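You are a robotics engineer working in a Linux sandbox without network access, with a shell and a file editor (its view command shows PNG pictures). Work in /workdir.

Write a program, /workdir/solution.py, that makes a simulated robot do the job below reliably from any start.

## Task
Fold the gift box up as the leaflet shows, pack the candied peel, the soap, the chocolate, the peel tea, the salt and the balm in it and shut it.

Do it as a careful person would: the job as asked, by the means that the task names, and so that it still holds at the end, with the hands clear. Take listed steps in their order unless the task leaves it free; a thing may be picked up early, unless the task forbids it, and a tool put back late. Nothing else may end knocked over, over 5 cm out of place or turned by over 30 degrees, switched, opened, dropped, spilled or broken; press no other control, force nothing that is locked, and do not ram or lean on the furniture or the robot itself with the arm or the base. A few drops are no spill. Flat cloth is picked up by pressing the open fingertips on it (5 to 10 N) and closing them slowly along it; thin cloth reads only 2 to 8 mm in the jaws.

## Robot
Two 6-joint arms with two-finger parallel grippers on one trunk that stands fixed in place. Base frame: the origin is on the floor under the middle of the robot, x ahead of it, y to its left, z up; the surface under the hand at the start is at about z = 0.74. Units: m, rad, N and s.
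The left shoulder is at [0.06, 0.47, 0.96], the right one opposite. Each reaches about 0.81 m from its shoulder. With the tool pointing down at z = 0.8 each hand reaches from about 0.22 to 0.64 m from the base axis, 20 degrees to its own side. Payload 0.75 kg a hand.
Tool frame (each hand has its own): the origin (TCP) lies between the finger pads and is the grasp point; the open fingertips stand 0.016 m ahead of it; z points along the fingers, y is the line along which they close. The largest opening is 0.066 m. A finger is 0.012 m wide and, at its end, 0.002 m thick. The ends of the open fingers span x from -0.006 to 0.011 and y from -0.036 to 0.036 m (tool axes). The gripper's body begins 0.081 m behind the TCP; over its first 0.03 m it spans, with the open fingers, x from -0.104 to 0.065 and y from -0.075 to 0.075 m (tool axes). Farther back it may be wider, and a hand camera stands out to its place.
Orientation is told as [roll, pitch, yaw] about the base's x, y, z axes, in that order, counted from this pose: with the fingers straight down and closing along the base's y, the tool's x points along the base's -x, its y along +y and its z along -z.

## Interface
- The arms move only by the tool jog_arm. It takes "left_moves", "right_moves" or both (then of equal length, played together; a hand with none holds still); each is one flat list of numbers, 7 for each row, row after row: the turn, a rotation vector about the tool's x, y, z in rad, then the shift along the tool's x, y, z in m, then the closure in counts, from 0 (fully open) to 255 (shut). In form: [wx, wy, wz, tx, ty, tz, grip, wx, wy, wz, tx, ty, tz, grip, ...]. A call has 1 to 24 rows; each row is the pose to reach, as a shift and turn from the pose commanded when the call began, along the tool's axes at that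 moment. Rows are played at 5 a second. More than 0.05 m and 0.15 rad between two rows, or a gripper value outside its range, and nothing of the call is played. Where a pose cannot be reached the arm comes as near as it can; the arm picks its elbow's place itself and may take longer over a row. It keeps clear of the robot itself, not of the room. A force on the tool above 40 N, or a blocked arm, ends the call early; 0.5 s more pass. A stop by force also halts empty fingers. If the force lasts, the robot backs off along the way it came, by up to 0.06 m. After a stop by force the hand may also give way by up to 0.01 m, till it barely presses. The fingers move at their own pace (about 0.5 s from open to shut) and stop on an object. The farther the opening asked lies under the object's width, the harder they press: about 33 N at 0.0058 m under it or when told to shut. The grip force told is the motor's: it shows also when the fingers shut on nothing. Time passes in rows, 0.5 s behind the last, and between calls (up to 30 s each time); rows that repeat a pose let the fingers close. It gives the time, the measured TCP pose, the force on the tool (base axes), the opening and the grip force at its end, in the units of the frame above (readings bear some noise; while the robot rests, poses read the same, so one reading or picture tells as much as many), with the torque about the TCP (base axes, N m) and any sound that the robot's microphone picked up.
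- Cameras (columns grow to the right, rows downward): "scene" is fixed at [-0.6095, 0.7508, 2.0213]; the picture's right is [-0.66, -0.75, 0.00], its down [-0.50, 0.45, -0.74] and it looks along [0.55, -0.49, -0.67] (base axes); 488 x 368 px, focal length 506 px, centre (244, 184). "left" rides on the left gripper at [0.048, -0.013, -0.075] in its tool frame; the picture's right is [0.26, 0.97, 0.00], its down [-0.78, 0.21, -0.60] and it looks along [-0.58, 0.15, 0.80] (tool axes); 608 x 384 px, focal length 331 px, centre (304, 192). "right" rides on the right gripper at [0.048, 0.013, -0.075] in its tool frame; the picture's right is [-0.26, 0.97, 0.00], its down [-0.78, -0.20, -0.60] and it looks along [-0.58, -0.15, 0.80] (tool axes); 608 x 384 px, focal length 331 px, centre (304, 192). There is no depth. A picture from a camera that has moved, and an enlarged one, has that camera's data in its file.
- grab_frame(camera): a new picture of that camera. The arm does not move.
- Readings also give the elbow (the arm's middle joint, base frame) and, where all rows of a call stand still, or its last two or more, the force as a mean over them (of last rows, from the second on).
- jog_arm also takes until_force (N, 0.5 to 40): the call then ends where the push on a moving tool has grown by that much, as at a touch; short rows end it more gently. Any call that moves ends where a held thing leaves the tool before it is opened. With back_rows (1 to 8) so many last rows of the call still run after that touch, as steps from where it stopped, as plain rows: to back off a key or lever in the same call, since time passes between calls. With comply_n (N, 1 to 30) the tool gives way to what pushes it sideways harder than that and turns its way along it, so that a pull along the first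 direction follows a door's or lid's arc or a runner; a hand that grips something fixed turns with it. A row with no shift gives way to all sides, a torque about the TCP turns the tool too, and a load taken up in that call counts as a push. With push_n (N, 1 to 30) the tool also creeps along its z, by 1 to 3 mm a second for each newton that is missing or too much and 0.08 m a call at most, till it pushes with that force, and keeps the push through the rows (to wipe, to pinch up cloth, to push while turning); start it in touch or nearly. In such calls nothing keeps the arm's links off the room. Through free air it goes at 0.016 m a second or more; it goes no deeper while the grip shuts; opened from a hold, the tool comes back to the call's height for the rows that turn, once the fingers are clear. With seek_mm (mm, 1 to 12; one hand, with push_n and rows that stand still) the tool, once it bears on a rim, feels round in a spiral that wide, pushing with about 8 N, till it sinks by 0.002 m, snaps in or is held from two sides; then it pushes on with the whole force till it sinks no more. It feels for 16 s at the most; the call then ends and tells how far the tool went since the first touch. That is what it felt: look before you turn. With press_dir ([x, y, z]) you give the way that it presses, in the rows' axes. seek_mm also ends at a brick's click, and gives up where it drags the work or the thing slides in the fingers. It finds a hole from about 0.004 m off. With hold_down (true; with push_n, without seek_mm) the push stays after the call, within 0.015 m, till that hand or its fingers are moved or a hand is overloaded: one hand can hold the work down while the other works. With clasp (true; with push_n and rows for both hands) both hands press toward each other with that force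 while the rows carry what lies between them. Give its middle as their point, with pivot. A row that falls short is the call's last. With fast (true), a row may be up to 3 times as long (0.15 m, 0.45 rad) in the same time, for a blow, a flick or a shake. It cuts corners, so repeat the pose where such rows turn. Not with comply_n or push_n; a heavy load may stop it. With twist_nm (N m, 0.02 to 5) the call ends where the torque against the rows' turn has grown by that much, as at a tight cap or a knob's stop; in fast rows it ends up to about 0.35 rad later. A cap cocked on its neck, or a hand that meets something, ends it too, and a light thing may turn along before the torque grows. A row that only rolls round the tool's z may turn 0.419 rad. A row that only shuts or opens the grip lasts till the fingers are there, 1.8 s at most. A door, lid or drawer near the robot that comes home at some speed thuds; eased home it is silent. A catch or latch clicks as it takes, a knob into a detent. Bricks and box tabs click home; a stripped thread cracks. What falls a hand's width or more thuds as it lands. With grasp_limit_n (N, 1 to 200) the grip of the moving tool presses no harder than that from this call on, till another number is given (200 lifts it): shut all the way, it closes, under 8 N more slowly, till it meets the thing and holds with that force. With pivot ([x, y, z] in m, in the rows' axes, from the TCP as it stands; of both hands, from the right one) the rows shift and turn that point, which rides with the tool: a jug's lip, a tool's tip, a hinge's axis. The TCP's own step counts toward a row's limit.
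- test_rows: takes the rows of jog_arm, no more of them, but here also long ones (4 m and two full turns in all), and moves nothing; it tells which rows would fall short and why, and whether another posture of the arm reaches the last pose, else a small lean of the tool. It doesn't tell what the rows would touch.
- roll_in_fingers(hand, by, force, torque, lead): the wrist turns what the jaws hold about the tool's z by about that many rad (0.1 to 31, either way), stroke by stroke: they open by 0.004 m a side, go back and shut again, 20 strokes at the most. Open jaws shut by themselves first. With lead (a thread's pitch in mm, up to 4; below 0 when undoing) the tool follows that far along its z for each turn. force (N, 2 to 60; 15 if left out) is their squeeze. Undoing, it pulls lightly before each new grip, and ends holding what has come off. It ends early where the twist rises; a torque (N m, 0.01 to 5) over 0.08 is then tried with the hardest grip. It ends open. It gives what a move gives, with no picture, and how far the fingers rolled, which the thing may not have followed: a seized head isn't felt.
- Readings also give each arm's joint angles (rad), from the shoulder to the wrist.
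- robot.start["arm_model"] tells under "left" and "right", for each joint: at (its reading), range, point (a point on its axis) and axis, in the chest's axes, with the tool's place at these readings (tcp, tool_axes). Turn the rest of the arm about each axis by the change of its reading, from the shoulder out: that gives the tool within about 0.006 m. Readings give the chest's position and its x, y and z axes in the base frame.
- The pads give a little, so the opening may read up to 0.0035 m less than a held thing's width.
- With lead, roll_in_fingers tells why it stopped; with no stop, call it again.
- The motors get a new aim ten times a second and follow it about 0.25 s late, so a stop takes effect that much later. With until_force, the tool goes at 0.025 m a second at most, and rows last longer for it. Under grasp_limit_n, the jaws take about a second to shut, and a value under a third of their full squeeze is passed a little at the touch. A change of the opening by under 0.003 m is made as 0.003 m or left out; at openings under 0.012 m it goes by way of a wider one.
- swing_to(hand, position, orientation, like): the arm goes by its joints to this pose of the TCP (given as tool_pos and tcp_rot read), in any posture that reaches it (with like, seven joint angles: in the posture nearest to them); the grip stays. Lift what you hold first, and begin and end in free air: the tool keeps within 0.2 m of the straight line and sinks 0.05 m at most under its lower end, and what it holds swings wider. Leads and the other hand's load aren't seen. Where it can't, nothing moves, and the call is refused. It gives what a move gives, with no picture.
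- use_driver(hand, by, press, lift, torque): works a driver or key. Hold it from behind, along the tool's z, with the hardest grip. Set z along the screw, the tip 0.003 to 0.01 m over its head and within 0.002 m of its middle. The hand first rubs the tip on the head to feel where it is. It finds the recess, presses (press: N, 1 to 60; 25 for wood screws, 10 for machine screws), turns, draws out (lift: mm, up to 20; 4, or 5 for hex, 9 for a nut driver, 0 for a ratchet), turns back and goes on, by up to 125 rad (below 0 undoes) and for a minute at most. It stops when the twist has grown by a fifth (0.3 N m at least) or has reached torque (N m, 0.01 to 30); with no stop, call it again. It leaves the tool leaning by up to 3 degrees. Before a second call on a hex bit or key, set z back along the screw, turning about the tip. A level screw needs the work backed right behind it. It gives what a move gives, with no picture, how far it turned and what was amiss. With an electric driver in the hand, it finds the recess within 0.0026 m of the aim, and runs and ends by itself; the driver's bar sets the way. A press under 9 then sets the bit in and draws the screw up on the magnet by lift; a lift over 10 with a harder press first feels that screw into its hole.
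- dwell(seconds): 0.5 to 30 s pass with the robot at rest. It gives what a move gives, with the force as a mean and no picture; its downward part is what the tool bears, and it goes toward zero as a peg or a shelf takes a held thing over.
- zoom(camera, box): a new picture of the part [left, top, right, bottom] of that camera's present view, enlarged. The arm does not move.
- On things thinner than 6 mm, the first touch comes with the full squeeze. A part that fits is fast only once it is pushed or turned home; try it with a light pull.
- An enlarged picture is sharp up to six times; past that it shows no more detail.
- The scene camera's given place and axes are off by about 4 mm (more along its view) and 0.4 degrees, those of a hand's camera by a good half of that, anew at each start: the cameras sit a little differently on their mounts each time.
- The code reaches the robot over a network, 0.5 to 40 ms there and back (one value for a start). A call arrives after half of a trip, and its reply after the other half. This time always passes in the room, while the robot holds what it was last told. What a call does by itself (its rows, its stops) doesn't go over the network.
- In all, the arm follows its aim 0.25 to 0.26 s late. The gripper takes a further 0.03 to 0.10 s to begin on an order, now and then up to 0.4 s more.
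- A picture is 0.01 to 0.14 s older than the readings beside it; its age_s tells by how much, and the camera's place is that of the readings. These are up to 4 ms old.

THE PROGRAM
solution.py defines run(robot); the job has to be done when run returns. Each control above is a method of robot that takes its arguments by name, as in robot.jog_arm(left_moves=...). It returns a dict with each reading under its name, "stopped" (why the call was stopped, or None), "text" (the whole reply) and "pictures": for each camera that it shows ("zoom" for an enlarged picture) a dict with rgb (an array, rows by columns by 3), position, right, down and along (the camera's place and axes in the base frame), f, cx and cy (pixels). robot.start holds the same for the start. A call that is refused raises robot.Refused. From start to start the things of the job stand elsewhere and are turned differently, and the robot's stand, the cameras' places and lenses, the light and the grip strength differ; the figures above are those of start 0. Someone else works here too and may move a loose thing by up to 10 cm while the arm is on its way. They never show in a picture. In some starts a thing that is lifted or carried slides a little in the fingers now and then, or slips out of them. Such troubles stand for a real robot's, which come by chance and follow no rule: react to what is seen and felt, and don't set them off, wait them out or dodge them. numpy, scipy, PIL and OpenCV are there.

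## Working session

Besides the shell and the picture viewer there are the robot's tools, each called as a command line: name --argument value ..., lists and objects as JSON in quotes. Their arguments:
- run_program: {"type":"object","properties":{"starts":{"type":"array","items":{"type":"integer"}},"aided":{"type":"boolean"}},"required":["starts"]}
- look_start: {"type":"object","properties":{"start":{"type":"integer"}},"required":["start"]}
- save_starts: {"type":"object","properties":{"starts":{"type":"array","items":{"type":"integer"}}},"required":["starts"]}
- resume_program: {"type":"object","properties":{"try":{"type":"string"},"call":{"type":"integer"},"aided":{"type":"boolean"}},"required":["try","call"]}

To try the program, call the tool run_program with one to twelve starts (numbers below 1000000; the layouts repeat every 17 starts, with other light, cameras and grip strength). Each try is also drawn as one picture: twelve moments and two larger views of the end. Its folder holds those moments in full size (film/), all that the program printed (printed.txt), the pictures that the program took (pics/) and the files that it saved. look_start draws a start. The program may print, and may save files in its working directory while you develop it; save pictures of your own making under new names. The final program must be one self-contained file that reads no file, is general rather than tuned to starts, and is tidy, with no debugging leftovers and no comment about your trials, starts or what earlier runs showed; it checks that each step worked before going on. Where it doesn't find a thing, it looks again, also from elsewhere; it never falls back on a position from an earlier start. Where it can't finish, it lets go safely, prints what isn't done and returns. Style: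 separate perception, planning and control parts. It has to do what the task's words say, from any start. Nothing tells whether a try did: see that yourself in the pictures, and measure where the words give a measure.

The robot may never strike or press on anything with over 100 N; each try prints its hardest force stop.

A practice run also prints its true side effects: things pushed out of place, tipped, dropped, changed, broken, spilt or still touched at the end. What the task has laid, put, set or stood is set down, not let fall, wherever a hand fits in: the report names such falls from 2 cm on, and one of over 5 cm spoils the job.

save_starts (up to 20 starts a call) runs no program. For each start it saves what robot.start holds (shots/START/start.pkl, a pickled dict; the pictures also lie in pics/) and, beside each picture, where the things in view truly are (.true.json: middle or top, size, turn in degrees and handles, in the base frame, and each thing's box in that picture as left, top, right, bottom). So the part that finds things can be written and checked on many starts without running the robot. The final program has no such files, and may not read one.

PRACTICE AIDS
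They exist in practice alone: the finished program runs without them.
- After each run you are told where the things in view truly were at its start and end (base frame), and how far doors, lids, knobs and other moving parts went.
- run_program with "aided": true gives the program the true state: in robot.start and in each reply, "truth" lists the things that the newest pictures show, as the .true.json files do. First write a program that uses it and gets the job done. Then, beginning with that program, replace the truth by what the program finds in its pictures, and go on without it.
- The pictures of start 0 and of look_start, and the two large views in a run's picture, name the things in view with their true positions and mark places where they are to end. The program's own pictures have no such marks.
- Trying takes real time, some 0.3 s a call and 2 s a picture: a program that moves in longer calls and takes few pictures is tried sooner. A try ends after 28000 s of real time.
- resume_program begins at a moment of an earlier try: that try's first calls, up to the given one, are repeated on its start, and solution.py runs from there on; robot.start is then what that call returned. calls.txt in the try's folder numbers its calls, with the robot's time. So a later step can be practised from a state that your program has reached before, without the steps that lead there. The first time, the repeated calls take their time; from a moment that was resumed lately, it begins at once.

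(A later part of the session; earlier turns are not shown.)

```bash
cd /workdir && cat src/a_geometry.py
```

```text
"""Folds the gift box, packs the six gifts in it and shuts it."""

import re
from collections import namedtuple
from contextlib import contextmanager

import cv2
import numpy as np
from scipy.optimize import least_squares
from scipy.spatial.transform import Rotation

# ======================================================================
# Geometry
# ======================================================================

UP = np.array([0.0, 0.0, 1.0])
DOWN_POSE = np.diag([-1.0, 1.0, -1.0])
HANDS = ("left", "right")
OTHER = {"left": "right", "right": "left"}
TABLE = 0.74
rad = np.radians


class Failed(Exception):
    """A step that could not be done."""


class Missed(Failed):
    """An attempt that went wrong and may be made again."""


def vec(*values):
    return np.array(values, float)


def unit(v):
    v = np.asarray(v, float)
    return v / np.linalg.norm(v)


def apart(a, b):
    """The level distance between two points."""
    return np.hypot(a[0] - b[0], a[1] - b[1])


def wrap(angle):
    return (angle + np.pi) % (2 * np.pi) - np.pi


def turn(rotvec):
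    return cv2.Rodrigues(np.asarray(rotvec, float))[0]


def turn_of(R):
    return Rotation.from_matrix(R).as_rotvec()


def pose(R=np.eye(3), p=(0, 0, 0)):
    T = np.eye(4)
    T[:3, :3] = R
    T[:3, 3] = p
    return T


def inverse(T):
    return pose(T[:3, :3].T, -T[:3, :3].T @ T[:3, 3])


def apply(T, points):
    return np.asarray(points, float) @ T[:3, :3].T + T[:3, 3]


def twist(x):
    """Pose from a rotation vector and a shift."""
    return pose(turn(x[:3]), x[3:6])


def twist_of(T):
    return np.r_[turn_of(T[:3, :3]), T[:3, 3]]


def blend(A, B, t):
    R = A[:3, :3] @ turn(t * turn_of(A[:3, :3].T @ B[:3, :3]))
    return pose(R, (1 - t) * A[:3, 3] + t * B[:3, 3])


def on_table(x, y, yaw, height=0.0):
    return pose(turn([0, 0, yaw]), [x, y, TABLE + height])


# ======================================================================
# The robot's shape
# ======================================================================

SHOULDER = {"left": vec(0.06, 0.47, 0.96), "right": vec(0.06, -0.47, 0.96)}
MIRROR = {"left": -1.0, "right": 1.0}
UPPER_ARM, FOREARM, WRIST, CRANK = 0.3059, 0.2999, 0.1997, 0.196
Q_LOW = vec(-3.05, -1.81, 0.04, -3.05, -1.83, -3.05)
Q_HIGH = vec(3.05, 1.22, 3.10, 3.05, 2.19, 3.05)
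OPEN = 0.066
TIP = vec(0.004, 0.0, 0.016)
FLARE = 0.096
FINGER = np.array([
    (0.0089, 0.0, 0.016), (-0.0007, 0.0, 0.016), (0.0089, 0.002, 0.016), (-0.0007, 0.002, 0.016),
    (0.0195, 0.005, -0.035), (0.0195, 0.023, -0.035), (0.031, 0.006, -0.050), (0.031, 0.029, -0.050),
    (-0.027, 0.007, -0.058), (-0.027, 0.030, -0.058), (0.033, 0.007, -0.060), (0.033, 0.030, -0.060),
    (0.022, 0.009, -0.081), (0.022, 0.028, -0.081), (-0.022, 0.009, -0.081), (-0.022, 0.028, -0.081)])


def finger_hulls(width):
    """Corner points of the two fingers in the tool frame."""
    return [(FINGER + [0, width / 2, 0]) * [1, side, 1] for side in (1, -1)]


def finger_points(T, width, side=0):
    """Corner points of one finger (side +1 or -1) or of both, with the tool at T."""
    return apply(T, np.vstack([hull for s, hull in zip((1, -1), finger_hulls(width)) if s != -side]))


def pad_end(side, width):
    """The middle of a pad's end in the tool frame; side 0 for the middle between both."""
    return TIP + [0, side * width / 2, 0]


def block(low, high):
    return np.array([[x, y, z] for x in (low[0], high[0]) for y in (low[1], high[1]) for z in (low[2], high[2])])


def hand_hulls(width):
    """Convex parts that cover a hand, in the tool frame."""
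    return finger_hulls(width) + [block((-0.035, -0.075, -0.13), (0.035, 0.075, -0.081)),
                                  block((-0.104, -0.025, -0.14), (-0.03, 0.025, -0.081)),
                                  block((0.03, -0.035, -0.11), (0.068, 0.035, -0.065)),
                                  block((-0.04, -0.045, -0.23), (0.04, 0.045, -0.11))]


def hand_pose(point, along, closing, local=TIP):
    """The tool pose that points `along`, closes as nearly as can be along `closing`, and has `local` at `point`."""
    z = unit(along)
    y = unit(closing - np.dot(closing, z) * z)
    R = np.column_stack([np.cross(y, z), y, z])
    return pose(R, point - R @ local)


def leaning(way, degrees):
    """The direction that leans from straight down toward `way`."""
    return unit(way) * np.sin(rad(degrees)) - UP * np.cos(rad(degrees))


def shifted(T, shift):
    return pose(T[:3, :3], T[:3, 3] + shift)


def finger_pose(point, along, closing, side=0, width=0.0):
    """The pose with the end of one pad (side +1 or -1; 0 for both) over a point and down at its height."""
    T = hand_pose(point, along, closing, pad_end(side, width))
    return shifted(T, UP * (point[2] - finger_points(T, width, side)[:, 2].min()))


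def chain(hand, q):
    """Elbow, wrist and tool pose at the joint angles q."""
    s = MIRROR[hand]
    waist = turn([0, 0, s * q[0]])
    elbow = SHOULDER[hand] + waist @ vec(np.sin(q[1] + CRANK), 0, np.cos(q[1] + CRANK)) * UPPER_ARM
    forearm = waist @ turn([0, q[1] + q[2], 0])
    wrist = elbow + forearm[:, 2] * FOREARM
    R = forearm @ turn([0, 0, s * q[3]]) @ turn([0, q[4], 0]) @ turn([0, 0, s * q[5]])
    return elbow, wrist, pose(R, wrist + WRIST * R[:, 2])


def forward(hand, q):
    return chain(hand, q)[2]


def joint_loads(hand, q, point, force):
    """The torques with which the joints exert that force at that point."""
    s = MIRROR[hand]
    elbow, wrist, tool = chain(hand, q)
    across = turn([0, 0, s * q[0]])[:, 1]
    forearm = unit(wrist - elbow)
    axes = [s * UP, across, across, s * forearm, turn(s * q[3] * forearm) @ across, s * tool[:3, 2]]
    hubs = [SHOULDER[hand], SHOULDER[hand], elbow, wrist, wrist, wrist]
    return np.array([axis @ np.cross(point - hub, force) for axis, hub in zip(axes, hubs)])


def joints_for(hand, T):
    """Joint angles that give the tool pose T, or None where the arm is too short."""
    w = T[:3, 3] - WRIST * T[:3, 2] - SHOULDER[hand]
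    azimuth, out = np.arctan2(w[1], w[0]), np.hypot(w[0], w[1])
    cos_bend = (w @ w - UPPER_ARM ** 2 - FOREARM ** 2) / (2 * UPPER_ARM * FOREARM)
    if abs(cos_bend) >= 1:
        return None
    bend = np.arccos(cos_bend)
    upper = np.arctan2(out, w[2]) - np.arctan2(FOREARM * np.sin(bend), UPPER_ARM + FOREARM * cos_bend)
    M = (turn([0, 0, azimuth]) @ turn([0, upper + bend, 0])).T @ T[:3, :3]
    s = MIRROR[hand]
    return vec(s * azimuth, upper - CRANK, bend + CRANK, s * np.arctan2(M[1, 2], M[0, 2]),
               np.arccos(np.clip(M[2, 2], -1, 1)), s * np.arctan2(M[2, 1], -M[2, 0]))


class ArmErrors:
    """How an arm truly stands, against its readings: joint zeros, foot and camera mount."""

    SPREAD = np.r_[0.03, 0.012, 0.012, 0.06, 0.035, 0.06, [0.006] * 2, [0.005] * 3, [0.004] * 3, [0.003] * 3]

    def __init__(self, hand, values=None):
        self.hand = hand
        self.values = np.zeros(len(self.SPREAD)) if values is None else values
        v = self.values
        self.zeros = v[:6]
        tilt = turn([v[6], v[7], 0])
        self.foot = pose(tilt, SHOULDER[hand] - tilt @ SHOULDER[hand] + v[8:11])
        self.mount_turn = turn(v[11:14])
        self.mount_shift = v[14:17]

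    def tool(self, q, read):
        return self.foot @ forward(self.hand, q + self.zeros) @ inverse(forward(self.hand, q)) @ read

    def mount(self, told):
        return pose(self.mount_turn @ told[:3, :3], told[:3, 3] + self.mount_shift)

    def joints(self, T):
        q = joints_for(self.hand, inverse(self.foot) @ T)
        return None if q is None else q - self.zeros


# ======================================================================
# The box's shape: X across, Y from the front wall to the lid, origin in the floor's middle
# ======================================================================

CARD = 0.0028
HALF_X, HALF_Y, WALL = 0.0965, 0.0815, 0.055
FOLDING_PLACE = vec(0.388, 0.205, 0.0)


def _mirrored(outline):
    return [(-x, y) for x, y in outline[::-1]]


def _flipped(outline):
    return [(x, -y) for x, y in outline[::-1]]


def _both(half):
    return half + _mirrored(half)


_SIDE = [(0.0965, -0.0786), (0.1512, -0.0786), (0.1512, 0.0786), (0.0965, 0.0786)]
_EAR = [(0.0994, 0.0786), (0.1494, 0.0786), (0.1494, 0.118), (0.1394, 0.1378), (0.0994, 0.1378)]
_WING = [(0.0918, 0.1428), (0.101, 0.1444), (0.1102, 0.1504), (0.1206, 0.1612), (0.1302, 0.1756),
         (0.1388, 0.1944), (0.1388, 0.264), (0.0918, 0.2822)]
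_INNER = [(0.0358, -0.1956), (0.0375, -0.1988), (0.068, -0.1988), (0.0698, -0.1956), (0.0907, -0.1956),
          (0.0936, -0.1432)]

# name: (parent, a point of the crease, its axis, outline)
PANELS = {
    "floor": (None, (0, 0), (1, 0), _both([(0.0965, -0.0815), (0.0965, 0.0815)])),
    "right side": ("floor", (0.0965, 0), (0, -1), _SIDE),
    "left side": ("floor", (-0.0965, 0), (0, 1), _mirrored(_SIDE)),
    "right back ear": ("right side", (0.1244, 0.0786), (1, 0), _EAR),
    "left back ear": ("left side", (-0.1244, 0.0786), (1, 0), _mirrored(_EAR)),
    "right front ear": ("right side", (0.1244, -0.0786), (-1, 0), _flipped(_EAR)),
    "left front ear": ("left side", (-0.1244, -0.0786), (-1, 0), _flipped(_mirrored(_EAR))),
    "front wall": ("floor", (0, -0.0815), (-1, 0), _both([(0.0978, -0.1376), (0.0978, -0.0815)])),
    "wall top": ("front wall", (0, -0.1368), (-1, 0), _both([(0.094, -0.1432), (0.094, -0.1376)])),
    "inner wall": ("wall top", (0, -0.1432), (-1, 0), _both(_INNER)),
    "back wall": ("floor", (0, 0.0815), (1, 0), _both([(0.0963, 0.0815), (0.0963, 0.1368)])),
    "lid": ("back wall", (0, 0.1368), (1, 0), _both([(0.0922, 0.1368), (0.0922, 0.289)])),
    "right lid wing": ("lid", (0.0918, 0.2128), (0, -1), _WING),
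    "left lid wing": ("lid", (-0.0918, 0.2128), (0, 1), _mirrored(_WING)),
    "lid flap": ("lid", (0, 0.289), (1, 0), _both([(0.087, 0.289), (0.0752, 0.3352)])),
}
NAMES = list(PANELS)
OUTLINES = {name: np.array([(x, y, 0.0) for x, y in PANELS[name][3]]) for name in NAMES}


class Box:
    """Where the box lies and how far each crease is folded."""

    def __init__(self, place, angles=None):
        self.place = np.array(place, float)
        self.angles = dict.fromkeys(NAMES[1:], 0.0)
        self.angles.update(angles or {})

    @property
    def frame(self):
        return on_table(*self.place, CARD / 2)

    def fold(self, *names):
        """The sum of those creases' folds, in degrees."""
        return np.degrees(sum(self.angles[name] for name in names))

    def folded(self, angles):
        return Box(self.place, {**self.angles, **angles})

    def moved(self, shift):
        return Box(self.place + [*shift[:2], 0], self.angles)

    def local(self, point):
        return apply(inverse(self.frame), point)

    def corners(self):
        return np.vstack([apply(frame, OUTLINES[name]) for name, frame in self.frames().items()])

    def frames(self):
        """For each panel, the pose that takes its points on the flat blank to the room."""
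        frames = {"floor": self.frame}
        for name in NAMES[1:]:
            parent, point, axis, _ = PANELS[name]
            R, h = turn(vec(*axis, 0) * self.angles[name]), vec(*point, 0)
            frames[name] = frames[parent] @ pose(R, h - R @ h)
        return frames

    def point(self, x, y, z=0.0):
        return apply(self.frame, [x, y, z])

    def way(self, x, y, z=0.0):
        return self.frame[:3, :3] @ vec(x, y, z)


class Crease:
    """A crease of the box in the room: `out` runs over its unfolded panel, which folds toward `up`."""

    def __init__(self, box, name, at=0.0):
        parent, point, axis, _ = PANELS[name]
        frame = box.frames()[parent]
        self.hinge = apply(frame, vec(*point, 0) + at * abs(vec(*axis, 0)))
        self.axis, self.up = frame[:3, :3] @ vec(*axis, 0), frame[:3, 2]
        self.out = np.cross(self.up, self.axis)
        self.fold = np.degrees(box.angles[name])

    def way(self, degrees):
        return self.out * np.cos(rad(degrees)) + self.up * np.sin(rad(degrees))

    def point(self, degrees, radius, outside=CARD / 2):
        """A point on the outer face of the panel, folded by that angle."""
        return self.hinge + radius * self.way(degrees) + outside * self.way(degrees - 90)

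    def angle_of(self, point):
        """The fold at which the panel's outer face touches that point."""
        x, y = (point - self.hinge) @ self.out, (point - self.hinge) @ self.up
        return np.degrees(np.arctan2(y, x) + CARD / 2 / np.hypot(x, y)) % 360


def rest_after(degrees):
    """The fold that a crease keeps once it was held at that angle."""
    return 0.62 * (degrees - 8.5)


class Grip:
    """A hold on a panel by its faces: at a point of the flat blank, with the fingers pointing `along` it."""

    def __init__(self, name, point, along, side):
        self.name, self.local = name, hand_pose(vec(*point), vec(*along, 0), side * UP)

    def on(self, box):
        return box.frames()[self.name] @ self.local


# ======================================================================
# The gifts: each has a white label band across its coloured top
# ======================================================================

Kind = namedtuple("Kind", "hue shade length width")
GIFTS = {"candied peel": Kind(28, 0.95, 0.052, 0.042), "soap": Kind(54, 0.95, 0.052, 0.040),
         "chocolate": Kind(12, 0.45, 0.052, 0.042), "peel tea": Kind(145, 0.65, 0.046, 0.046),
         "salt": Kind(215, 0.8, 0.046, 0.046), "balm": Kind(0, 0.9, 0.044, 0.044)}
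GIFT_HEIGHT = 0.0177


class Gift(namedtuple("Gift", "name foot along")):
    """A gift with the middle of its underside and the level direction of its label."""

    @property
    def kind(self):
        return GIFTS[self.name]

    @property
    def round(self):
        return self.kind.length == self.kind.width
```

```bash
cd /workdir && cat src/b_perception.py
```

```text
# ======================================================================
# Perception
# ======================================================================

def camera_pose(picture):
    u, _, v = np.linalg.svd(np.column_stack([picture["right"], picture["down"], picture["along"]]))
    return pose(u @ v, picture["position"])


def sample(image, uv):
    grid = uv.reshape(-1, 1, 2) if uv.ndim == 2 else uv
    grid = grid.astype(np.float32)
    return cv2.remap(image, grid[..., 0], grid[..., 1], cv2.INTER_LINEAR).reshape(uv.shape[:-1] + image.shape[2:])


def in_front(points, near=0.01):
    """The part of a polygon (camera frame) that lies before the camera."""
    kept = []
    for a, b in zip(points, np.roll(points, -1, 0)):
        if a[2] >= near:
            kept.append(a)
        if (a[2] >= near) != (b[2] >= near):
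            kept.append(a + (b - a) * (near - a[2]) / (b[2] - a[2]))
    return np.array(kept)


class View:
    """A picture from a hand's camera, with the arm's state at that time."""

    def __init__(self, picture, hand, told_mount, width, errors):
        self.rgb, self.f = picture["rgb"], picture["f"]
        self.centre = vec(picture["cx"] - 0.5, picture["cy"] - 0.5)
        self.shape = self.rgb.shape[:2]
        self.hand, self.told_mount, self.width = hand, told_mount, width
        self.read = camera_pose(picture) @ inverse(told_mount)
        self.q = joints_for(hand, self.read)
        self.camera = self.camera_by(errors)
        soft = cv2.GaussianBlur(self.rgb.astype(np.float32), (0, 0), 0.7)
        self.warmth = soft[..., 0] - soft[..., 2]
        tint = np.log(soft[..., 0] + 12) - np.log(soft[..., 2] + 12)
        self.tint = tint
        self.hidden = np.zeros(self.shape, np.float32)
        for hull in finger_hulls(width):
            self.hide(apply(inverse(errors.mount(told_mount)), hull), 8 if errors.values.any() else 20)

    @property
    def evidence(self):
        """+1 where card is seen, -1 where something else is, 0 where the robot hides it."""
        return (np.where(self.tint > 0.25, 1, -1) * (1 - self.hidden)).astype(np.float32)

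    def camera_by(self, errors):
        return errors.tool(self.q, self.read) @ errors.mount(self.told_mount)

    def pixels(self, Q):
        """Pixels of points given in the camera's frame."""
        return self.centre + self.f * Q[..., :2] / np.maximum(Q[..., 2:], 1e-3)

    def project(self, P):
        return self.pixels(apply(inverse(self.camera), P))

    def on_plane(self, uv, z):
        rays = np.concatenate([(uv - self.centre) / self.f, np.ones(uv.shape[:-1] + (1,))], -1) @ self.camera[:3, :3].T
        return self.camera[:3, 3] + rays * ((z - self.camera[2, 3]) / np.minimum(rays[..., 2:], -1e-3))

    def hide(self, Q, margin, near=0.006):
        """Marks what the convex body with the corners Q (camera frame) covers."""
        front, back = Q[Q[:, 2] >= near], Q[Q[:, 2] < near]
        if len(front) == 0:
            return
        if len(back):
            t = (near - front[:, None, 2]) / (back[None, :, 2] - front[:, None, 2])
            front = np.vstack([front, (front[:, None] + t[..., None] * (back[None] - front[:, None])).reshape(-1, 3)])
        hull = cv2.convexHull(np.clip(self.pixels(front), -2e4, 2e4).astype(np.int32))
        cv2.fillConvexPoly(self.hidden, hull, 1.0)
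        cv2.polylines(self.hidden, [hull], True, 1.0, 2 * margin)

    def card_edges(self, uv, outward, reach, hidden=None):
        """How far along `outward` the card ends, near each pixel uv, and where such an end was found."""
        k = 3
        steps = np.arange(-reach - k, reach + k + 1.0)
        line = uv[:, None] + steps[None, :, None] * outward[:, None]
        warmth, tint = sample(self.warmth, line), sample(self.tint, line)
        lost = sample(1 - (self.hidden if hidden is None else hidden), line) < 0.99

        def at(offset):
            return slice(k + offset, len(steps) - k + offset)

        drop = warmth[:, at(-1)] - warmth[:, at(1)] + 0.5 * (warmth[:, at(-2)] - warmth[:, at(2)])
        fits = (tint[:, at(-3)] > 0.2) & (tint[:, at(-3)] - tint[:, at(3)] > 0.15) & ~lost[:, at(-3)] & ~lost[:, at(3)]
        score = np.where(fits, drop, 0) * np.exp(-0.5 * (steps[at(0)] / (0.9 * reach)) ** 2)
        i, j = np.arange(len(uv)), np.clip(score.argmax(1), 1, score.shape[1] - 2)
        a, b, c = drop[i, j - 1], drop[i, j], drop[i, j + 1]
        offset = steps[at(0)][j] + np.clip(0.5 * (a - c) / np.minimum(a - 2 * b + c, -1e-3), -1, 1)
        visible = ~lost[:, len(steps) // 2]
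        return offset, (score[i, j] > 8) & visible, visible


def _rim_points(step=0.004):
    rows = []
    for index, name in enumerate(NAMES):
        for a, b in zip(OUTLINES[name], np.roll(OUTLINES[name], -1, 0)):
            n = int(np.linalg.norm(b - a) / step)
            rows += [[index, *(a + (k + 0.5) / n * (b - a)), *unit(b - a)] for k in range(n)]
    rows = np.array(rows)
    return rows[:, 0].astype(int), rows[:, 1:4], rows[:, 4:]


def _carried_by(name):
    return [] if name is None else [name] + _carried_by(PANELS[name][0])


RIM_PANEL, RIM_POINT, RIM_WAY = _rim_points()
MOVES = np.array([[crease in _carried_by(name) for crease in NAMES] for name in NAMES])


def box_mask(view, box, camera=None):
    to_camera = inverse(view.camera if camera is None else camera)
    mask = np.zeros(view.shape, np.uint8)
    for name, frame in box.frames().items():
        Q = in_front(apply(to_camera @ frame, OUTLINES[name]))
        if len(Q) > 2:
            cv2.fillPoly(mask, [np.round(np.clip(view.pixels(Q), -3e4, 3e4) * 16).astype(np.int32)], 1, 8, 4)
    return mask.astype(np.float32)


def silhouette(view, box, camera):
    """Points on the box's outline as seen: their panels, places (camera frame) and outward ways (picture)."""
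    frames = box.frames()
    T = np.array([inverse(camera) @ frames[name] for name in NAMES])[RIM_PANEL]
    Q = np.einsum("nij,nj->ni", T[:, :3, :3], RIM_POINT) + T[:, :3, 3]
    uv = view.pixels(Q)
    along = view.pixels(Q + 1e-3 * np.einsum("nij,nj->ni", T[:, :3, :3], RIM_WAY)) - uv
    outward = along[:, ::-1] * [1, -1] / (np.linalg.norm(along, axis=1, keepdims=True) + 1e-9)
    mask = box_mask(view, box, camera)
    step = sample(mask, uv - 3 * outward) - sample(mask, uv + 3 * outward)
    outward *= np.sign(step)[:, None]
    keep = ((abs(step) > 0.8) & (Q[:, 2] > 0.03) & (sample(mask, uv + 6 * outward) < 0.2)
            & np.all((uv > 5) & (uv < vec(*view.shape[::-1]) - 6), axis=1))
    face = T[:, :3, 2]
    Q = Q + face * np.sign(((view.pixels(Q + 1e-3 * face) - uv) * outward).sum(1))[:, None] * CARD / 2
    return RIM_PANEL[keep], Q[keep], outward[keep]


def pixel_rates(view, Q, outward):
    """Pixels moved outward for each metre that the points Q move (camera frame)."""
    return np.column_stack([outward, -(outward * Q[:, :2]).sum(1) / Q[:, 2]]) * view.f / Q[:, 2:]


def robust_step(J, offsets, prior, pull, reach):
    """Least squares that lets go of strays; gives the step, its information and the residuals."""
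    x = np.zeros(J.shape[1])
    for scale in (1.0, 0.5, 0.25, 0.25, 0.25, 0.25):
        weight = 1 / (1 + ((offsets - J @ x) / (scale * reach)) ** 2) / (reach / 3) ** 2
        information = (J * weight[:, None]).T @ J
        x = np.linalg.solve(information + prior, (J * weight[:, None]).T @ offsets + prior @ pull)
    return x, information, offsets - J @ x


def fit_camera(view, box, camera, reaches=(40, 40, 30, 20, 14, 10, 6, 4, 3, 3)):
    """The camera's pose by the box's outline, its information, and the share of the outline that agrees."""
    prior = np.diag([1 / 0.02 ** 2] * 3 + [1 / 0.004 ** 2] * 3)
    for reach in reaches:
        _, Q, outward = silhouette(view, box, camera)
        if len(Q) < 20:
            return None
        offsets, found, visible = view.card_edges(view.pixels(Q), outward, reach)
        if found.sum() < 20:
            return None
        rates = pixel_rates(view, Q[found], outward[found])
        J = -np.hstack([np.cross(Q[found], rates), rates])
        x, information, rest = robust_step(J, offsets[found], prior, np.zeros(6), reach)
        camera = camera @ twist(x)
    return camera, information, (abs(rest) < 1).sum() / max(visible.sum(), 60)


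def fit_box(views, box, doubt, slack=0.01, reaches=(30, 20, 14, 10, 6, 4, 3, 3)):
    """The box as the views show it, and the share of each panel's outline that agrees.

    `doubt` tells for some creases by how many degrees they may be off; `slack` does so for the place, in m.
    """
    spread = np.r_[slack, slack, slack * 6, [rad(doubt.get(name, 0.5)) for name in NAMES[1:]],
                   np.tile([0.002] * 3 + [0.0006] * 3, len(views))]
    first = np.r_[box.place, list(box.angles.values()), np.zeros(6 * len(views))]
    x, n = first.copy(), 2 + len(NAMES)
    for reach in reaches:
        creases = [Crease(box, name) for name in NAMES[1:]]
        blocks, offsets, panels, shown = [], [], [], []
        for k, view in enumerate(views):
            camera = view.camera @ twist(x[n + 6 * k:n + 6 * k + 6])
            panel, Q, outward = silhouette(view, box, camera)
            if len(Q) == 0:
                continue
            offset, found, visible = view.card_edges(view.pixels(Q), outward, reach)
            shown.append(panel[visible])
            panel, Q = panel[found], Q[found]
            rates = pixel_rates(view, Q, outward[found])
            P, ways = apply(camera, Q), rates @ camera[:3, :3].T
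            J = np.zeros((len(Q), len(x)))
            J[:, :2] = ways[:, :2]
            J[:, 2] = (np.cross(UP, P - box.point(0, 0)) * ways).sum(1)
            for c, crease in enumerate(creases):
                J[:, 3 + c] = (np.cross(crease.axis, P - crease.hinge) * ways).sum(1) * MOVES[panel, c + 1]
            J[:, n + 6 * k:n + 6 * k + 6] = -np.hstack([np.cross(Q, rates), rates])
            blocks.append(J), offsets.append(offset[found]), panels.append(panel)
        if sum(map(len, blocks)) < 20:
            return box, Agreement(np.zeros(0, int), np.zeros(0, int))
        step, _, rest = robust_step(np.vstack(blocks), np.concatenate(offsets), np.diag(4 / spread ** 2), first - x,
                                    reach)
        x += step
        box = Box(x[:3], dict(zip(NAMES[1:], x[3:n])))
    return box, Agreement(np.concatenate(shown), np.concatenate(panels)[abs(rest) < 1.5])


class Agreement:
    """For each panel, how many points of its outline should be seen, and how many were."""

    def __init__(self, shown, found):
        self.shown, self.found = (np.bincount(panels, minlength=len(NAMES)) for panels in (shown, found))

    def share(self, *names):
        picks = [NAMES.index(name) for name in names or NAMES]
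        return self.found[picks].sum() / max(self.shown[picks].sum(), 10 if names else 40)


def search_box(view, box, count=5):
    """Likely places of the box, anywhere near: its shadow from the camera is matched with the card seen."""
    cell, low, half, found = 0.005, vec(-0.2, -0.6), 76, []
    grid = low + cell * np.stack(np.mgrid[:250, :260], -1)
    Q = apply(inverse(view.camera), np.concatenate([grid, np.full(grid.shape[:2] + (1,), TABLE)], -1))
    evidence = sample(view.evidence, view.pixels(Q)) * (Q[..., 2] > 0.02)
    eye = view.camera[:3, 3]
    for yaw in np.arange(-np.pi, np.pi, rad(5)):
        shape = np.zeros((2 * half + 1,) * 2, np.float32)
        for name, frame in Box([*box.place[:2], yaw], box.angles).frames().items():
            P = apply(frame, OUTLINES[name])
            P = eye + (P - eye) * (eye[2] - TABLE) / np.maximum(eye[2] - P[:, 2:], 0.03)
            corners = (P[:, :2] - box.place[:2])[:, ::-1] / cell + half
            cv2.fillPoly(shape, [np.round(corners * 16).astype(np.int32)], 1.0, 8, 4)
        score = cv2.matchTemplate(evidence, shape, cv2.TM_CCORR)
        at = np.unravel_index(score.argmax(), score.shape)
        found.append((score.max(), Box([*(low + cell * (np.array(at) + half)), yaw], box.angles)))
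    return [box for _, box in sorted(found, key=lambda item: -item[0])[:count]]


def search_fold(view, box, name, degrees):
    """The box with that crease at the one of these angles that covers the card seen best."""
    evidence = view.evidence
    return max((box.folded({name: rad(a)}) for a in degrees), key=lambda box: (box_mask(view, box) * evidence).sum())


def follow_box(view, box, names=(), firm=()):
    """The box as it is now, given how it was thought to be, the creases last worked on and those that cannot move."""
    doubt = {crease: 4 for crease, angle in box.angles.items() if abs(angle) > rad(8)} | dict.fromkeys(firm, 0.01)

    def fitted(box, slack):
        if not names:
            return fit_box([view], box, doubt, slack)
        box = fit_box([view], box, doubt | dict.fromkeys(names, 15), slack, (30, 20, 12, 6))[0]
        guesses = [box]
        for name in names:
            guesses.append(search_fold(view, guesses[-1], name, range(-45 if "ear" in name else 0, 125, 3)))
        fits = [fit_box([view], guess, doubt | dict.fromkeys(names, 10), 0.004, (12, 8, 6, 4, 3, 3))
                for guess in (guesses[0], guesses[-1])]
        return max(fits, key=lambda fit: fit[1].found.sum() - 0.5 * fit[1].shown.sum())

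    fits = [fitted(box, 0.01)]
    if fits[0][1].share() < 0.85:
        fits += [fitted(guess, 0.015) for guess in search_box(view, box)]
    return max(fits, key=lambda fit: fit[1].share())


def find_gifts(view, middle, half):
    """The gifts within `half` of a point, standing at its height, by their names."""
    cell, top = 0.001, middle[2] + GIFT_HEIGHT
    steps = np.arange(-half - 0.04, half + 0.04, cell)
    points = np.stack(np.broadcast_arrays(middle[0] + steps[None], middle[1] + steps[:, None], top), -1)
    uv = view.project(points)
    rgb, seen = sample(view.rgb.astype(np.float32), uv), sample(1 - view.hidden, uv) > 0.99
    white = cv2.GaussianBlur(rgb.min(2) * seen, (0, 0), 0.7)
    white = cv2.morphologyEx(white, cv2.MORPH_CLOSE, cv2.getStructuringElement(cv2.MORPH_ELLIPSE, (7, 7)))
    brightest = cv2.dilate(white, np.ones((21, 21), np.uint8))
    bands = [(white > share * brightest).astype(np.uint8) for share in (0.6, 0.7, 0.8, 0.9)]
    found = []
    for outline in (o for band in bands for o in cv2.findContours(band, cv2.RETR_LIST, cv2.CHAIN_APPROX_NONE)[0]):
        m = cv2.moments(cv2.convexHull(outline))
        if not 550 < m["m00"] < 1300:
            continue
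        centre = vec(m["m10"], m["m01"]) / m["m00"]
        along = np.linalg.eigh([[m["mu20"], m["mu11"]], [m["mu11"], m["mu02"]]])[1][:, 1]
        axes = np.array([along, [-along[1], along[0]]])
        length, width = np.ptp((outline[:, 0] - centre) @ axes.T, axis=0) + 1

        def colour(xs, ys):
            return sample(rgb, centre + np.array([(x, y) for x in xs for y in ys], float) @ axes)

        paper = np.percentile(colour(range(-18, 19, 3), range(-7, 8, 2)), 75, axis=0) + 1
        flanks = [np.median(colour((-13, -11, -9, -7, 7, 9, 11, 13), side * vec(13, 14.5, 16)), axis=0) / paper
                  for side in (1, -1)]
        hues, tints, shades = cv2.cvtColor(np.float32([flanks]), cv2.COLOR_RGB2HSV)[0].T
        if tints.min() < 0.2 or not 14 < width < 26:
            continue
        for name, kind in GIFTS.items():
            misfit = np.r_[np.degrees(wrap(rad(hues - kind.hue))) / (15 if kind.hue < 90 else 30),
                           (shades - kind.shade) / 0.25, (length * cell - kind.length) / 0.003]
            foot = middle + [*(steps[0] + centre * cell), 0]
            found.append((misfit @ misfit, Gift(name, foot, vec(*along, 0))))
    gifts = {}
    for misfit, gift in sorted(found, key=lambda item: item[0]):
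        if misfit < 9 and gift.name not in gifts and all(apart(gift.foot, g.foot) > 0.02 for g in gifts.values()):
            gifts[gift.name] = gift
    return gifts


def finger_edges():
    """Points and ways along the fingers' outline as their own camera sees it, and a point within."""
    y, rows = OPEN / 2, []
    lines = (((0.0008, y, 0.016), (0.0074, y, 0.016), 8),
             ((-0.0014, y + 0.0002, 0.014), (-0.0149, y + 0.0038, -0.024), 16),
             ((0.0095, y + 0.0041, 0.013), (0.0152, y + 0.015, -0.014), 16))
    for side in (vec(1, 1, 1), vec(1, -1, 1)):
        for a, b, n in lines:
            a, b = side * a, side * b
            rows += [[a + t * (b - a), unit(b - a), side * (0.002, y + 0.004, -0.002)] for t in np.linspace(0, 1, n)]
    return np.moveaxis(np.array(rows), 1, 0)


def find_fingertips(views):
    """Where the middle between the open fingertips lies in the camera's frame, from views over the card."""
    to_camera = inverse(views[0].told_mount)
    points, ways, within = finger_edges()
    shift, nothing = np.zeros(3), np.zeros(views[0].shape, np.float32)
    for reach in (30, 30, 18, 10, 5, 3, 3):
        Q = apply(to_camera, points) + shift
        uv = views[0].pixels(Q)
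        along = views[0].pixels(Q + 1e-3 * ways @ to_camera[:3, :3].T) - uv
        inward = along[:, ::-1] * [1, -1] / np.linalg.norm(along, axis=1, keepdims=True)
        inward *= np.sign(((views[0].pixels(apply(to_camera, within) + shift) - uv) * inward).sum(1))[:, None]
        seen = [view.card_edges(uv, inward, reach, nothing) for view in views]
        J = np.vstack([pixel_rates(views[0], Q, inward)[found] for _, found, _ in seen])
        offsets = np.concatenate([offsets[found] for offsets, found, _ in seen])
        x, information, _ = robust_step(J, offsets, np.eye(3) / 0.003 ** 2, -shift, reach)
        shift += x
    return apply(to_camera, TIP) + shift, information


def whitener(information, noise):
    """Weights for a measurement with that information and some further, independent noise."""
    n = len(information)
    covariance = np.linalg.inv(information + 1e-3 * np.eye(n)) + np.diag(np.square(noise))
    return np.linalg.cholesky(np.linalg.inv(covariance)).T


def calibrate(sightings, fingertips):
    """The errors of both arms and the blank's place that best explain all sightings, and each one's misfit.

    A sighting is (view, camera pose in the blank's frame, its information, the blank's rough place).
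    """
    n = len(ArmErrors.SPREAD)
    weights = [whitener(information / 4, [0.0015] * 3 + [0.0004] * 3) for _, _, information, _ in sightings]
    tip_weights = {hand: whitener(information / 4, [0.0002] * 3) for hand, (_, information) in fingertips.items()}
    mounts = {view.hand: view.told_mount for view, *_ in sightings}

    def unpack(x):
        return {hand: ArmErrors(hand, x[k * n:(k + 1) * n]) for k, hand in enumerate(HANDS)}, x[2 * n:]

    def misfit(x):
        errors, place = unpack(x)
        rows = [x[:2 * n] / np.tile(ArmErrors.SPREAD, 2)]
        for hand, (tip, _) in fingertips.items():
            rows.append(tip_weights[hand] @ (apply(inverse(errors[hand].mount(mounts[hand])), TIP) - tip))
        for (view, camera, _, _), weight in zip(sightings, weights):
            seen = Box(place).frame @ camera
            rows.append(weight @ twist_of(inverse(seen) @ view.camera_by(errors[view.hand])))
        return np.concatenate(rows)

    x = np.r_[np.zeros(2 * n), np.median([place for *_, place in sightings], axis=0)]
    x = least_squares(misfit, x, x_scale=0.01, max_nfev=15).x
    x = least_squares(misfit, x, x_scale=0.01, loss="soft_l1", f_scale=2.0, max_nfev=15).x
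    rest = np.sqrt((misfit(x)[-6 * len(sightings):].reshape(-1, 6) ** 2).mean(1))
    return (*unpack(x), rest)


def calibrate_on_blank(views):
    """The arms' errors and the flat blank's place from views of it, or None where they don't agree."""
    def sighting(view, guesses, camera):
        fits = [(fit_camera(view, box, camera), box) for box in guesses]
        fits = [(fit, box) for fit, box in fits if fit and fit[2] > 0.8]
        if fits:
            (camera, information, _), box = max(fits, key=lambda item: item[0][2])
            return view, inverse(box.frame) @ camera, information, box.place

    fingertips = {hand: find_fingertips([view for view in views if view.hand == hand]) for hand in HANDS}
    sightings = [sighting(view, search_box(view, Box(FOLDING_PLACE), 4), view.camera) for view in views]
    for _ in range(2):
        sightings = [found for found in sightings if found]
        if min(sum(found[0].hand == hand for found in sightings) for hand in HANDS) < 3:
            return None
        errors, place, rest = calibrate(sightings, fingertips)
        sightings = [sighting(view, [Box(place)], view.camera_by(errors[view.hand])) for view in views]
    good = [sum(found is not None and found[0].hand == hand for found in sightings) for hand in HANDS]
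    return (errors, Box(place)) if rest.max() < 2.5 and min(good) >= 6 else None
```

```bash
cd /workdir && cat src/c_control.py
```

```text
# ======================================================================
# Control
# ======================================================================

ROW_SHIFT, ROW_TURN, ROWS_A_CALL = 0.045, 0.14, 24
SAG_RATE = vec(0, 0.0223, 0.028, 0.11, 0.085, 0)
DRAG = vec(0.0038, 0.0133, 0.009, 0.0028, 0.0026, 0.006)
REVERSAL = 0.003
Q_EASY_LOW = vec(-2.5, -1.5, 0.7, -2.4, 0.3, -2.9)
Q_EASY_HIGH = vec(2.5, 1.12, 2.9, 2.4, 2.05, 2.9)
STIFFNESS = vec(85, 240, 215, 52, 80, 10)


def read_pose(reply, hand):
    R = Rotation.from_euler("xyz", reply[hand + "_tcp_rot"]).as_matrix() @ DOWN_POSE
    return pose(R, reply[hand + "_tool_pos"])


def counts(width):
    return float(np.clip(255 * (1 - width / OPEN), 0, 255))


def sag(hand, q):
    """How far the joints give under the arm's weight."""
    elbow, wrist, tool = chain(hand, q)
    load = joint_loads(hand, q, apply(tool, [0, 0, -0.11]), -UP)
    load[:3] += joint_loads(hand, q, (elbow + wrist) / 2, -0.9 * UP)[:3]
    load[:2] += joint_loads(hand, q, (elbow + SHOULDER[hand]) / 2, -0.8 * UP)[:2]
    return SAG_RATE * load


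class Step:
    """A tool pose with an opening and a force to exert; what is left out stays as it was."""

    def __init__(self, tool=None, width=None, push=None):
        self.tool, self.width = tool, width
        self.push = None if push is None else np.zeros(3) + push

    def then(self, step):
        step = step if isinstance(step, Step) else Step(step)
        return Step(*(old if new is None else new for old, new in
                      zip((self.tool, self.width, self.push), (step.tool, step.width, step.push))))

    def toward(self, step, t):
        return Step(blend(self.tool, step.tool, t), (1 - t) * self.width + t * step.width,
                    (1 - t) * self.push + t * step.push)


class Arm:
    """One arm: its readings, its errors and what it was last told."""

    def __init__(self, hand, reply):
        self.hand = hand
        self.errors = ArmErrors(hand)
        self.lift = 0.0
        self.take(reply)
        self.told_mount = inverse(self.read) @ camera_pose(reply["pictures"][hand])
        self.grip = OPEN
        self.halted()
        self.give_up()

    def take(self, reply):
        self.read = read_pose(reply, self.hand)
        self.q = np.delete(reply[self.hand + "_joint angles"], 2)
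        self.width = reply[self.hand + "_grip_width"]
        self.force = np.array(reply[self.hand + "_ft_force"])
        self.squeeze = reply[self.hand + "_gripper_force"]

    def halted(self):
        """At the start and after a stop the robot just holds the arm where it is."""
        self.ordered = forward(self.hand, self.q - sag(self.hand, self.q))
        self.adrift = True

    def give_up(self):
        """Drops what the arm was last meant to do."""
        self.wanted, self.aim = self.ordered, self.q.copy()
        self.heading, self.push = np.zeros(6), np.zeros(3)

    @property
    def tool(self):
        """Where the tool truly is."""
        return shifted(self.errors.tool(self.q, self.read), self.lift * UP)

    @property
    def goal(self):
        """Where the tool was last meant to be."""
        return shifted(self.errors.tool(self.aim, forward(self.hand, self.aim)), self.lift * UP)

    def lowest(self, side=0):
        """The height of the lowest point of one finger (side +1 or -1) or of both."""
        return finger_points(self.tool, self.width, side)[:, 2].min()

    def hulls(self):
        """Convex parts that cover the hand and the forearm, in the room."""
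        elbow, wrist, _ = chain(self.hand, self.q)
        joint = block([-0.035] * 3, [0.035] * 3)
        return [apply(self.tool, hull) for hull in hand_hulls(self.width)] + [np.vstack([elbow + joint, wrist + joint])]

    def joints(self, T):
        q = self.errors.joints(shifted(T, -self.lift * UP))
        if q is None or np.any(q < Q_LOW + 0.03) or np.any(q > Q_HIGH - 0.015):
            raise Failed(f"the {self.hand} hand cannot reach {np.round(T[:3, 3], 3)}")
        return q

    def at_ease(self, T):
        """Whether the arm takes that pose with room to spare."""
        q = self.errors.joints(T)
        return q is not None and np.all(q > Q_EASY_LOW) and np.all(q < Q_EASY_HIGH)

    def easiest(self, poses):
        """The first of the poses that the arm takes with room to spare."""
        for T in poses:
            if self.at_ease(T):
                return T
        raise Failed(f"the {self.hand} hand cannot reach its work")

    def order_for(self, q, push):
        """The pose to order so that, in spite of sag and friction, the joints come to q and exert that push."""
        self.heading = np.clip(self.heading + (q - self.aim) / REVERSAL, -1, 1)
        self.aim, self.push = q, push
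        give = joint_loads(self.hand, q, apply(forward(self.hand, q), TIP), push) / STIFFNESS
        self.wanted = forward(self.hand, q - sag(self.hand, q) + DRAG * self.heading + give)
        return self.wanted


class Body:
    """Moves the two arms along true poses."""

    def __init__(self, robot):
        self.robot = robot
        self.arms = {hand: Arm(hand, robot.start) for hand in HANDS}
        self.reply = robot.start
        self.clicks = 0

    def take(self, reply):
        self.reply = reply
        self.clicks += str(reply.get("heard")).count("click")
        for arm in self.arms.values():
            arm.take(reply)

    def swing(self, hand, q):
        arm = self.arms[hand]
        arm.heading[:] = 0
        order = arm.order_for(q, np.zeros(3))
        angles = Rotation.from_matrix(order[:3, :3] @ DOWN_POSE).as_euler("xyz")
        self.take(self.robot.swing_to(hand=hand, position=order[:3, 3].tolist(), orientation=angles.tolist(),
                                      like=np.insert(q, 2, 0).tolist()))
        arm.ordered, arm.adrift = order, False

    def travel(self, hand, end, width=None):
        """Takes a hand through free air, by a straight way of its joints."""
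        arm = self.arms[hand]
        start = arm.aim
        width = arm.grip if width is None else width
        trail = [forward(hand, start + t * (end - start)) for t in np.linspace(0, 1, 9)]
        gaps = np.array([twist_of(inverse(A) @ B) for A, B in zip(trail, trail[1:])])
        n = int(8 * max(np.linalg.norm(gaps[:, :3], axis=1).max() / 0.13,
                        np.linalg.norm(gaps[:, 3:], axis=1).max() / 0.04)) + 1
        step = Step(None, width, 0)
        return self.play({hand: [(start + (k + 1) / n * (end - start), step) for k in range(n)]})

    def limit_grip(self, hand, force):
        arm = self.arms[hand]
        self.take(self.robot.jog_arm(**{hand + "_moves": [0.0] * 6 + [counts(arm.grip)]}, grasp_limit_n=force))

    def wait(self, seconds):
        self.take(self.robot.dwell(seconds=seconds))

    def move(self, speed=0.15, **paths):
        """Takes each hand through its list of steps; two lists are played together."""
        tracks = {}
        for hand, path in paths.items():
            arm = self.arms[hand]
            tracks[hand] = [Step(arm.goal, arm.grip, arm.push)]
            for step in path:
                tracks[hand].append(tracks[hand][-1].then(step))
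        legs = max(map(len, tracks.values()))
        for track in tracks.values():
            track += [track[-1]] * (legs - len(track))
        shift = min(speed / 5, 0.03)
        plan = {hand: [] for hand in tracks}
        for k in range(1, legs):
            gaps = [twist_of(inverse(track[k - 1].tool) @ track[k].tool) for track in tracks.values()]
            n = int(max(max(np.linalg.norm(gap[3:]) / shift, np.linalg.norm(gap[:3]) / min(0.11, shift * 12))
                        for gap in gaps)) + 1
            for hand, track in tracks.items():
                steps = [track[k - 1].toward(track[k], (i + 1) / n) for i in range(n)]
                plan[hand] += [(self.arms[hand].joints(step.tool), step) for step in steps]
        return self.play(plan)

    def play(self, plan):
        """Plays the rows, and goes on where a held thing only left the fingers; tells whether all were played."""
        orders = {hand: [(self.arms[hand].order_for(q, step.push), step.width) for q, step in rows]
                  for hand, rows in plan.items()}
        played = True
        while any(orders.values()):
            orders, call, done = self._within_limits(orders), {}, ROWS_A_CALL
            for hand, rows in orders.items():
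                arm, rows = self.arms[hand], rows[:ROWS_A_CALL]
                back = inverse(arm.ordered)
                call[hand + "_moves"] = [float(v) for T, width in rows for v in (*twist_of(back @ T), counts(width))]
                arm.ordered, arm.grip = rows[-1]
            self.take(self.robot.jog_arm(**call))
            if not self.reply["stopped"]:
                orders = {hand: rows[done:] for hand, rows in orders.items()}
                continue
            for arm in self.arms.values():
                arm.halted()
            slip = re.search(r"row (\d+).*left the tool", self.reply["stopped"])
            if slip:
                orders = {hand: rows[max(int(slip[1]) - 1, 1):] or rows[-1:] for hand, rows in orders.items()}
            else:
                for hand in orders:
                    self.arms[hand].give_up()
                orders, played = {}, False
            count = max([1, *map(len, orders.values())])
            orders = {hand: orders.get(hand, [(arm.wanted, arm.grip)] * count) for hand, arm in self.arms.items()}
        return played

    def _within_limits(self, orders):
        """Adds rows where the step between two is longer than the robot takes."""
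        last = {hand: self.arms[hand].ordered for hand in orders}
        out = {hand: [] for hand in orders}
        for row in zip(*orders.values()):
            steps = [twist_of(inverse(last[hand]) @ T) for hand, (T, _) in zip(orders, row)]
            n = int(max(max(np.linalg.norm(s[:3]) / ROW_TURN, np.linalg.norm(s[3:]) / ROW_SHIFT) for s in steps)) + 1
            for hand, (T, width) in zip(orders, row):
                out[hand] += [(blend(last[hand], T, (k + 1) / n), width) for k in range(n)]
                last[hand] = T
        return out

    def look(self, hand):
        """A picture from that hand's camera, once the arm has come to rest."""
        arm = self.arms[hand]
        self.take(self.robot.dwell(seconds=0.5))
        picture = self.robot.grab_frame(camera=hand)["pictures"][hand]
        view = View(picture, hand, arm.told_mount, arm.width, arm.errors)
        for hull in self.arms[OTHER[hand]].hulls():
            view.hide(apply(inverse(view.camera), hull), 6)
        return view
```

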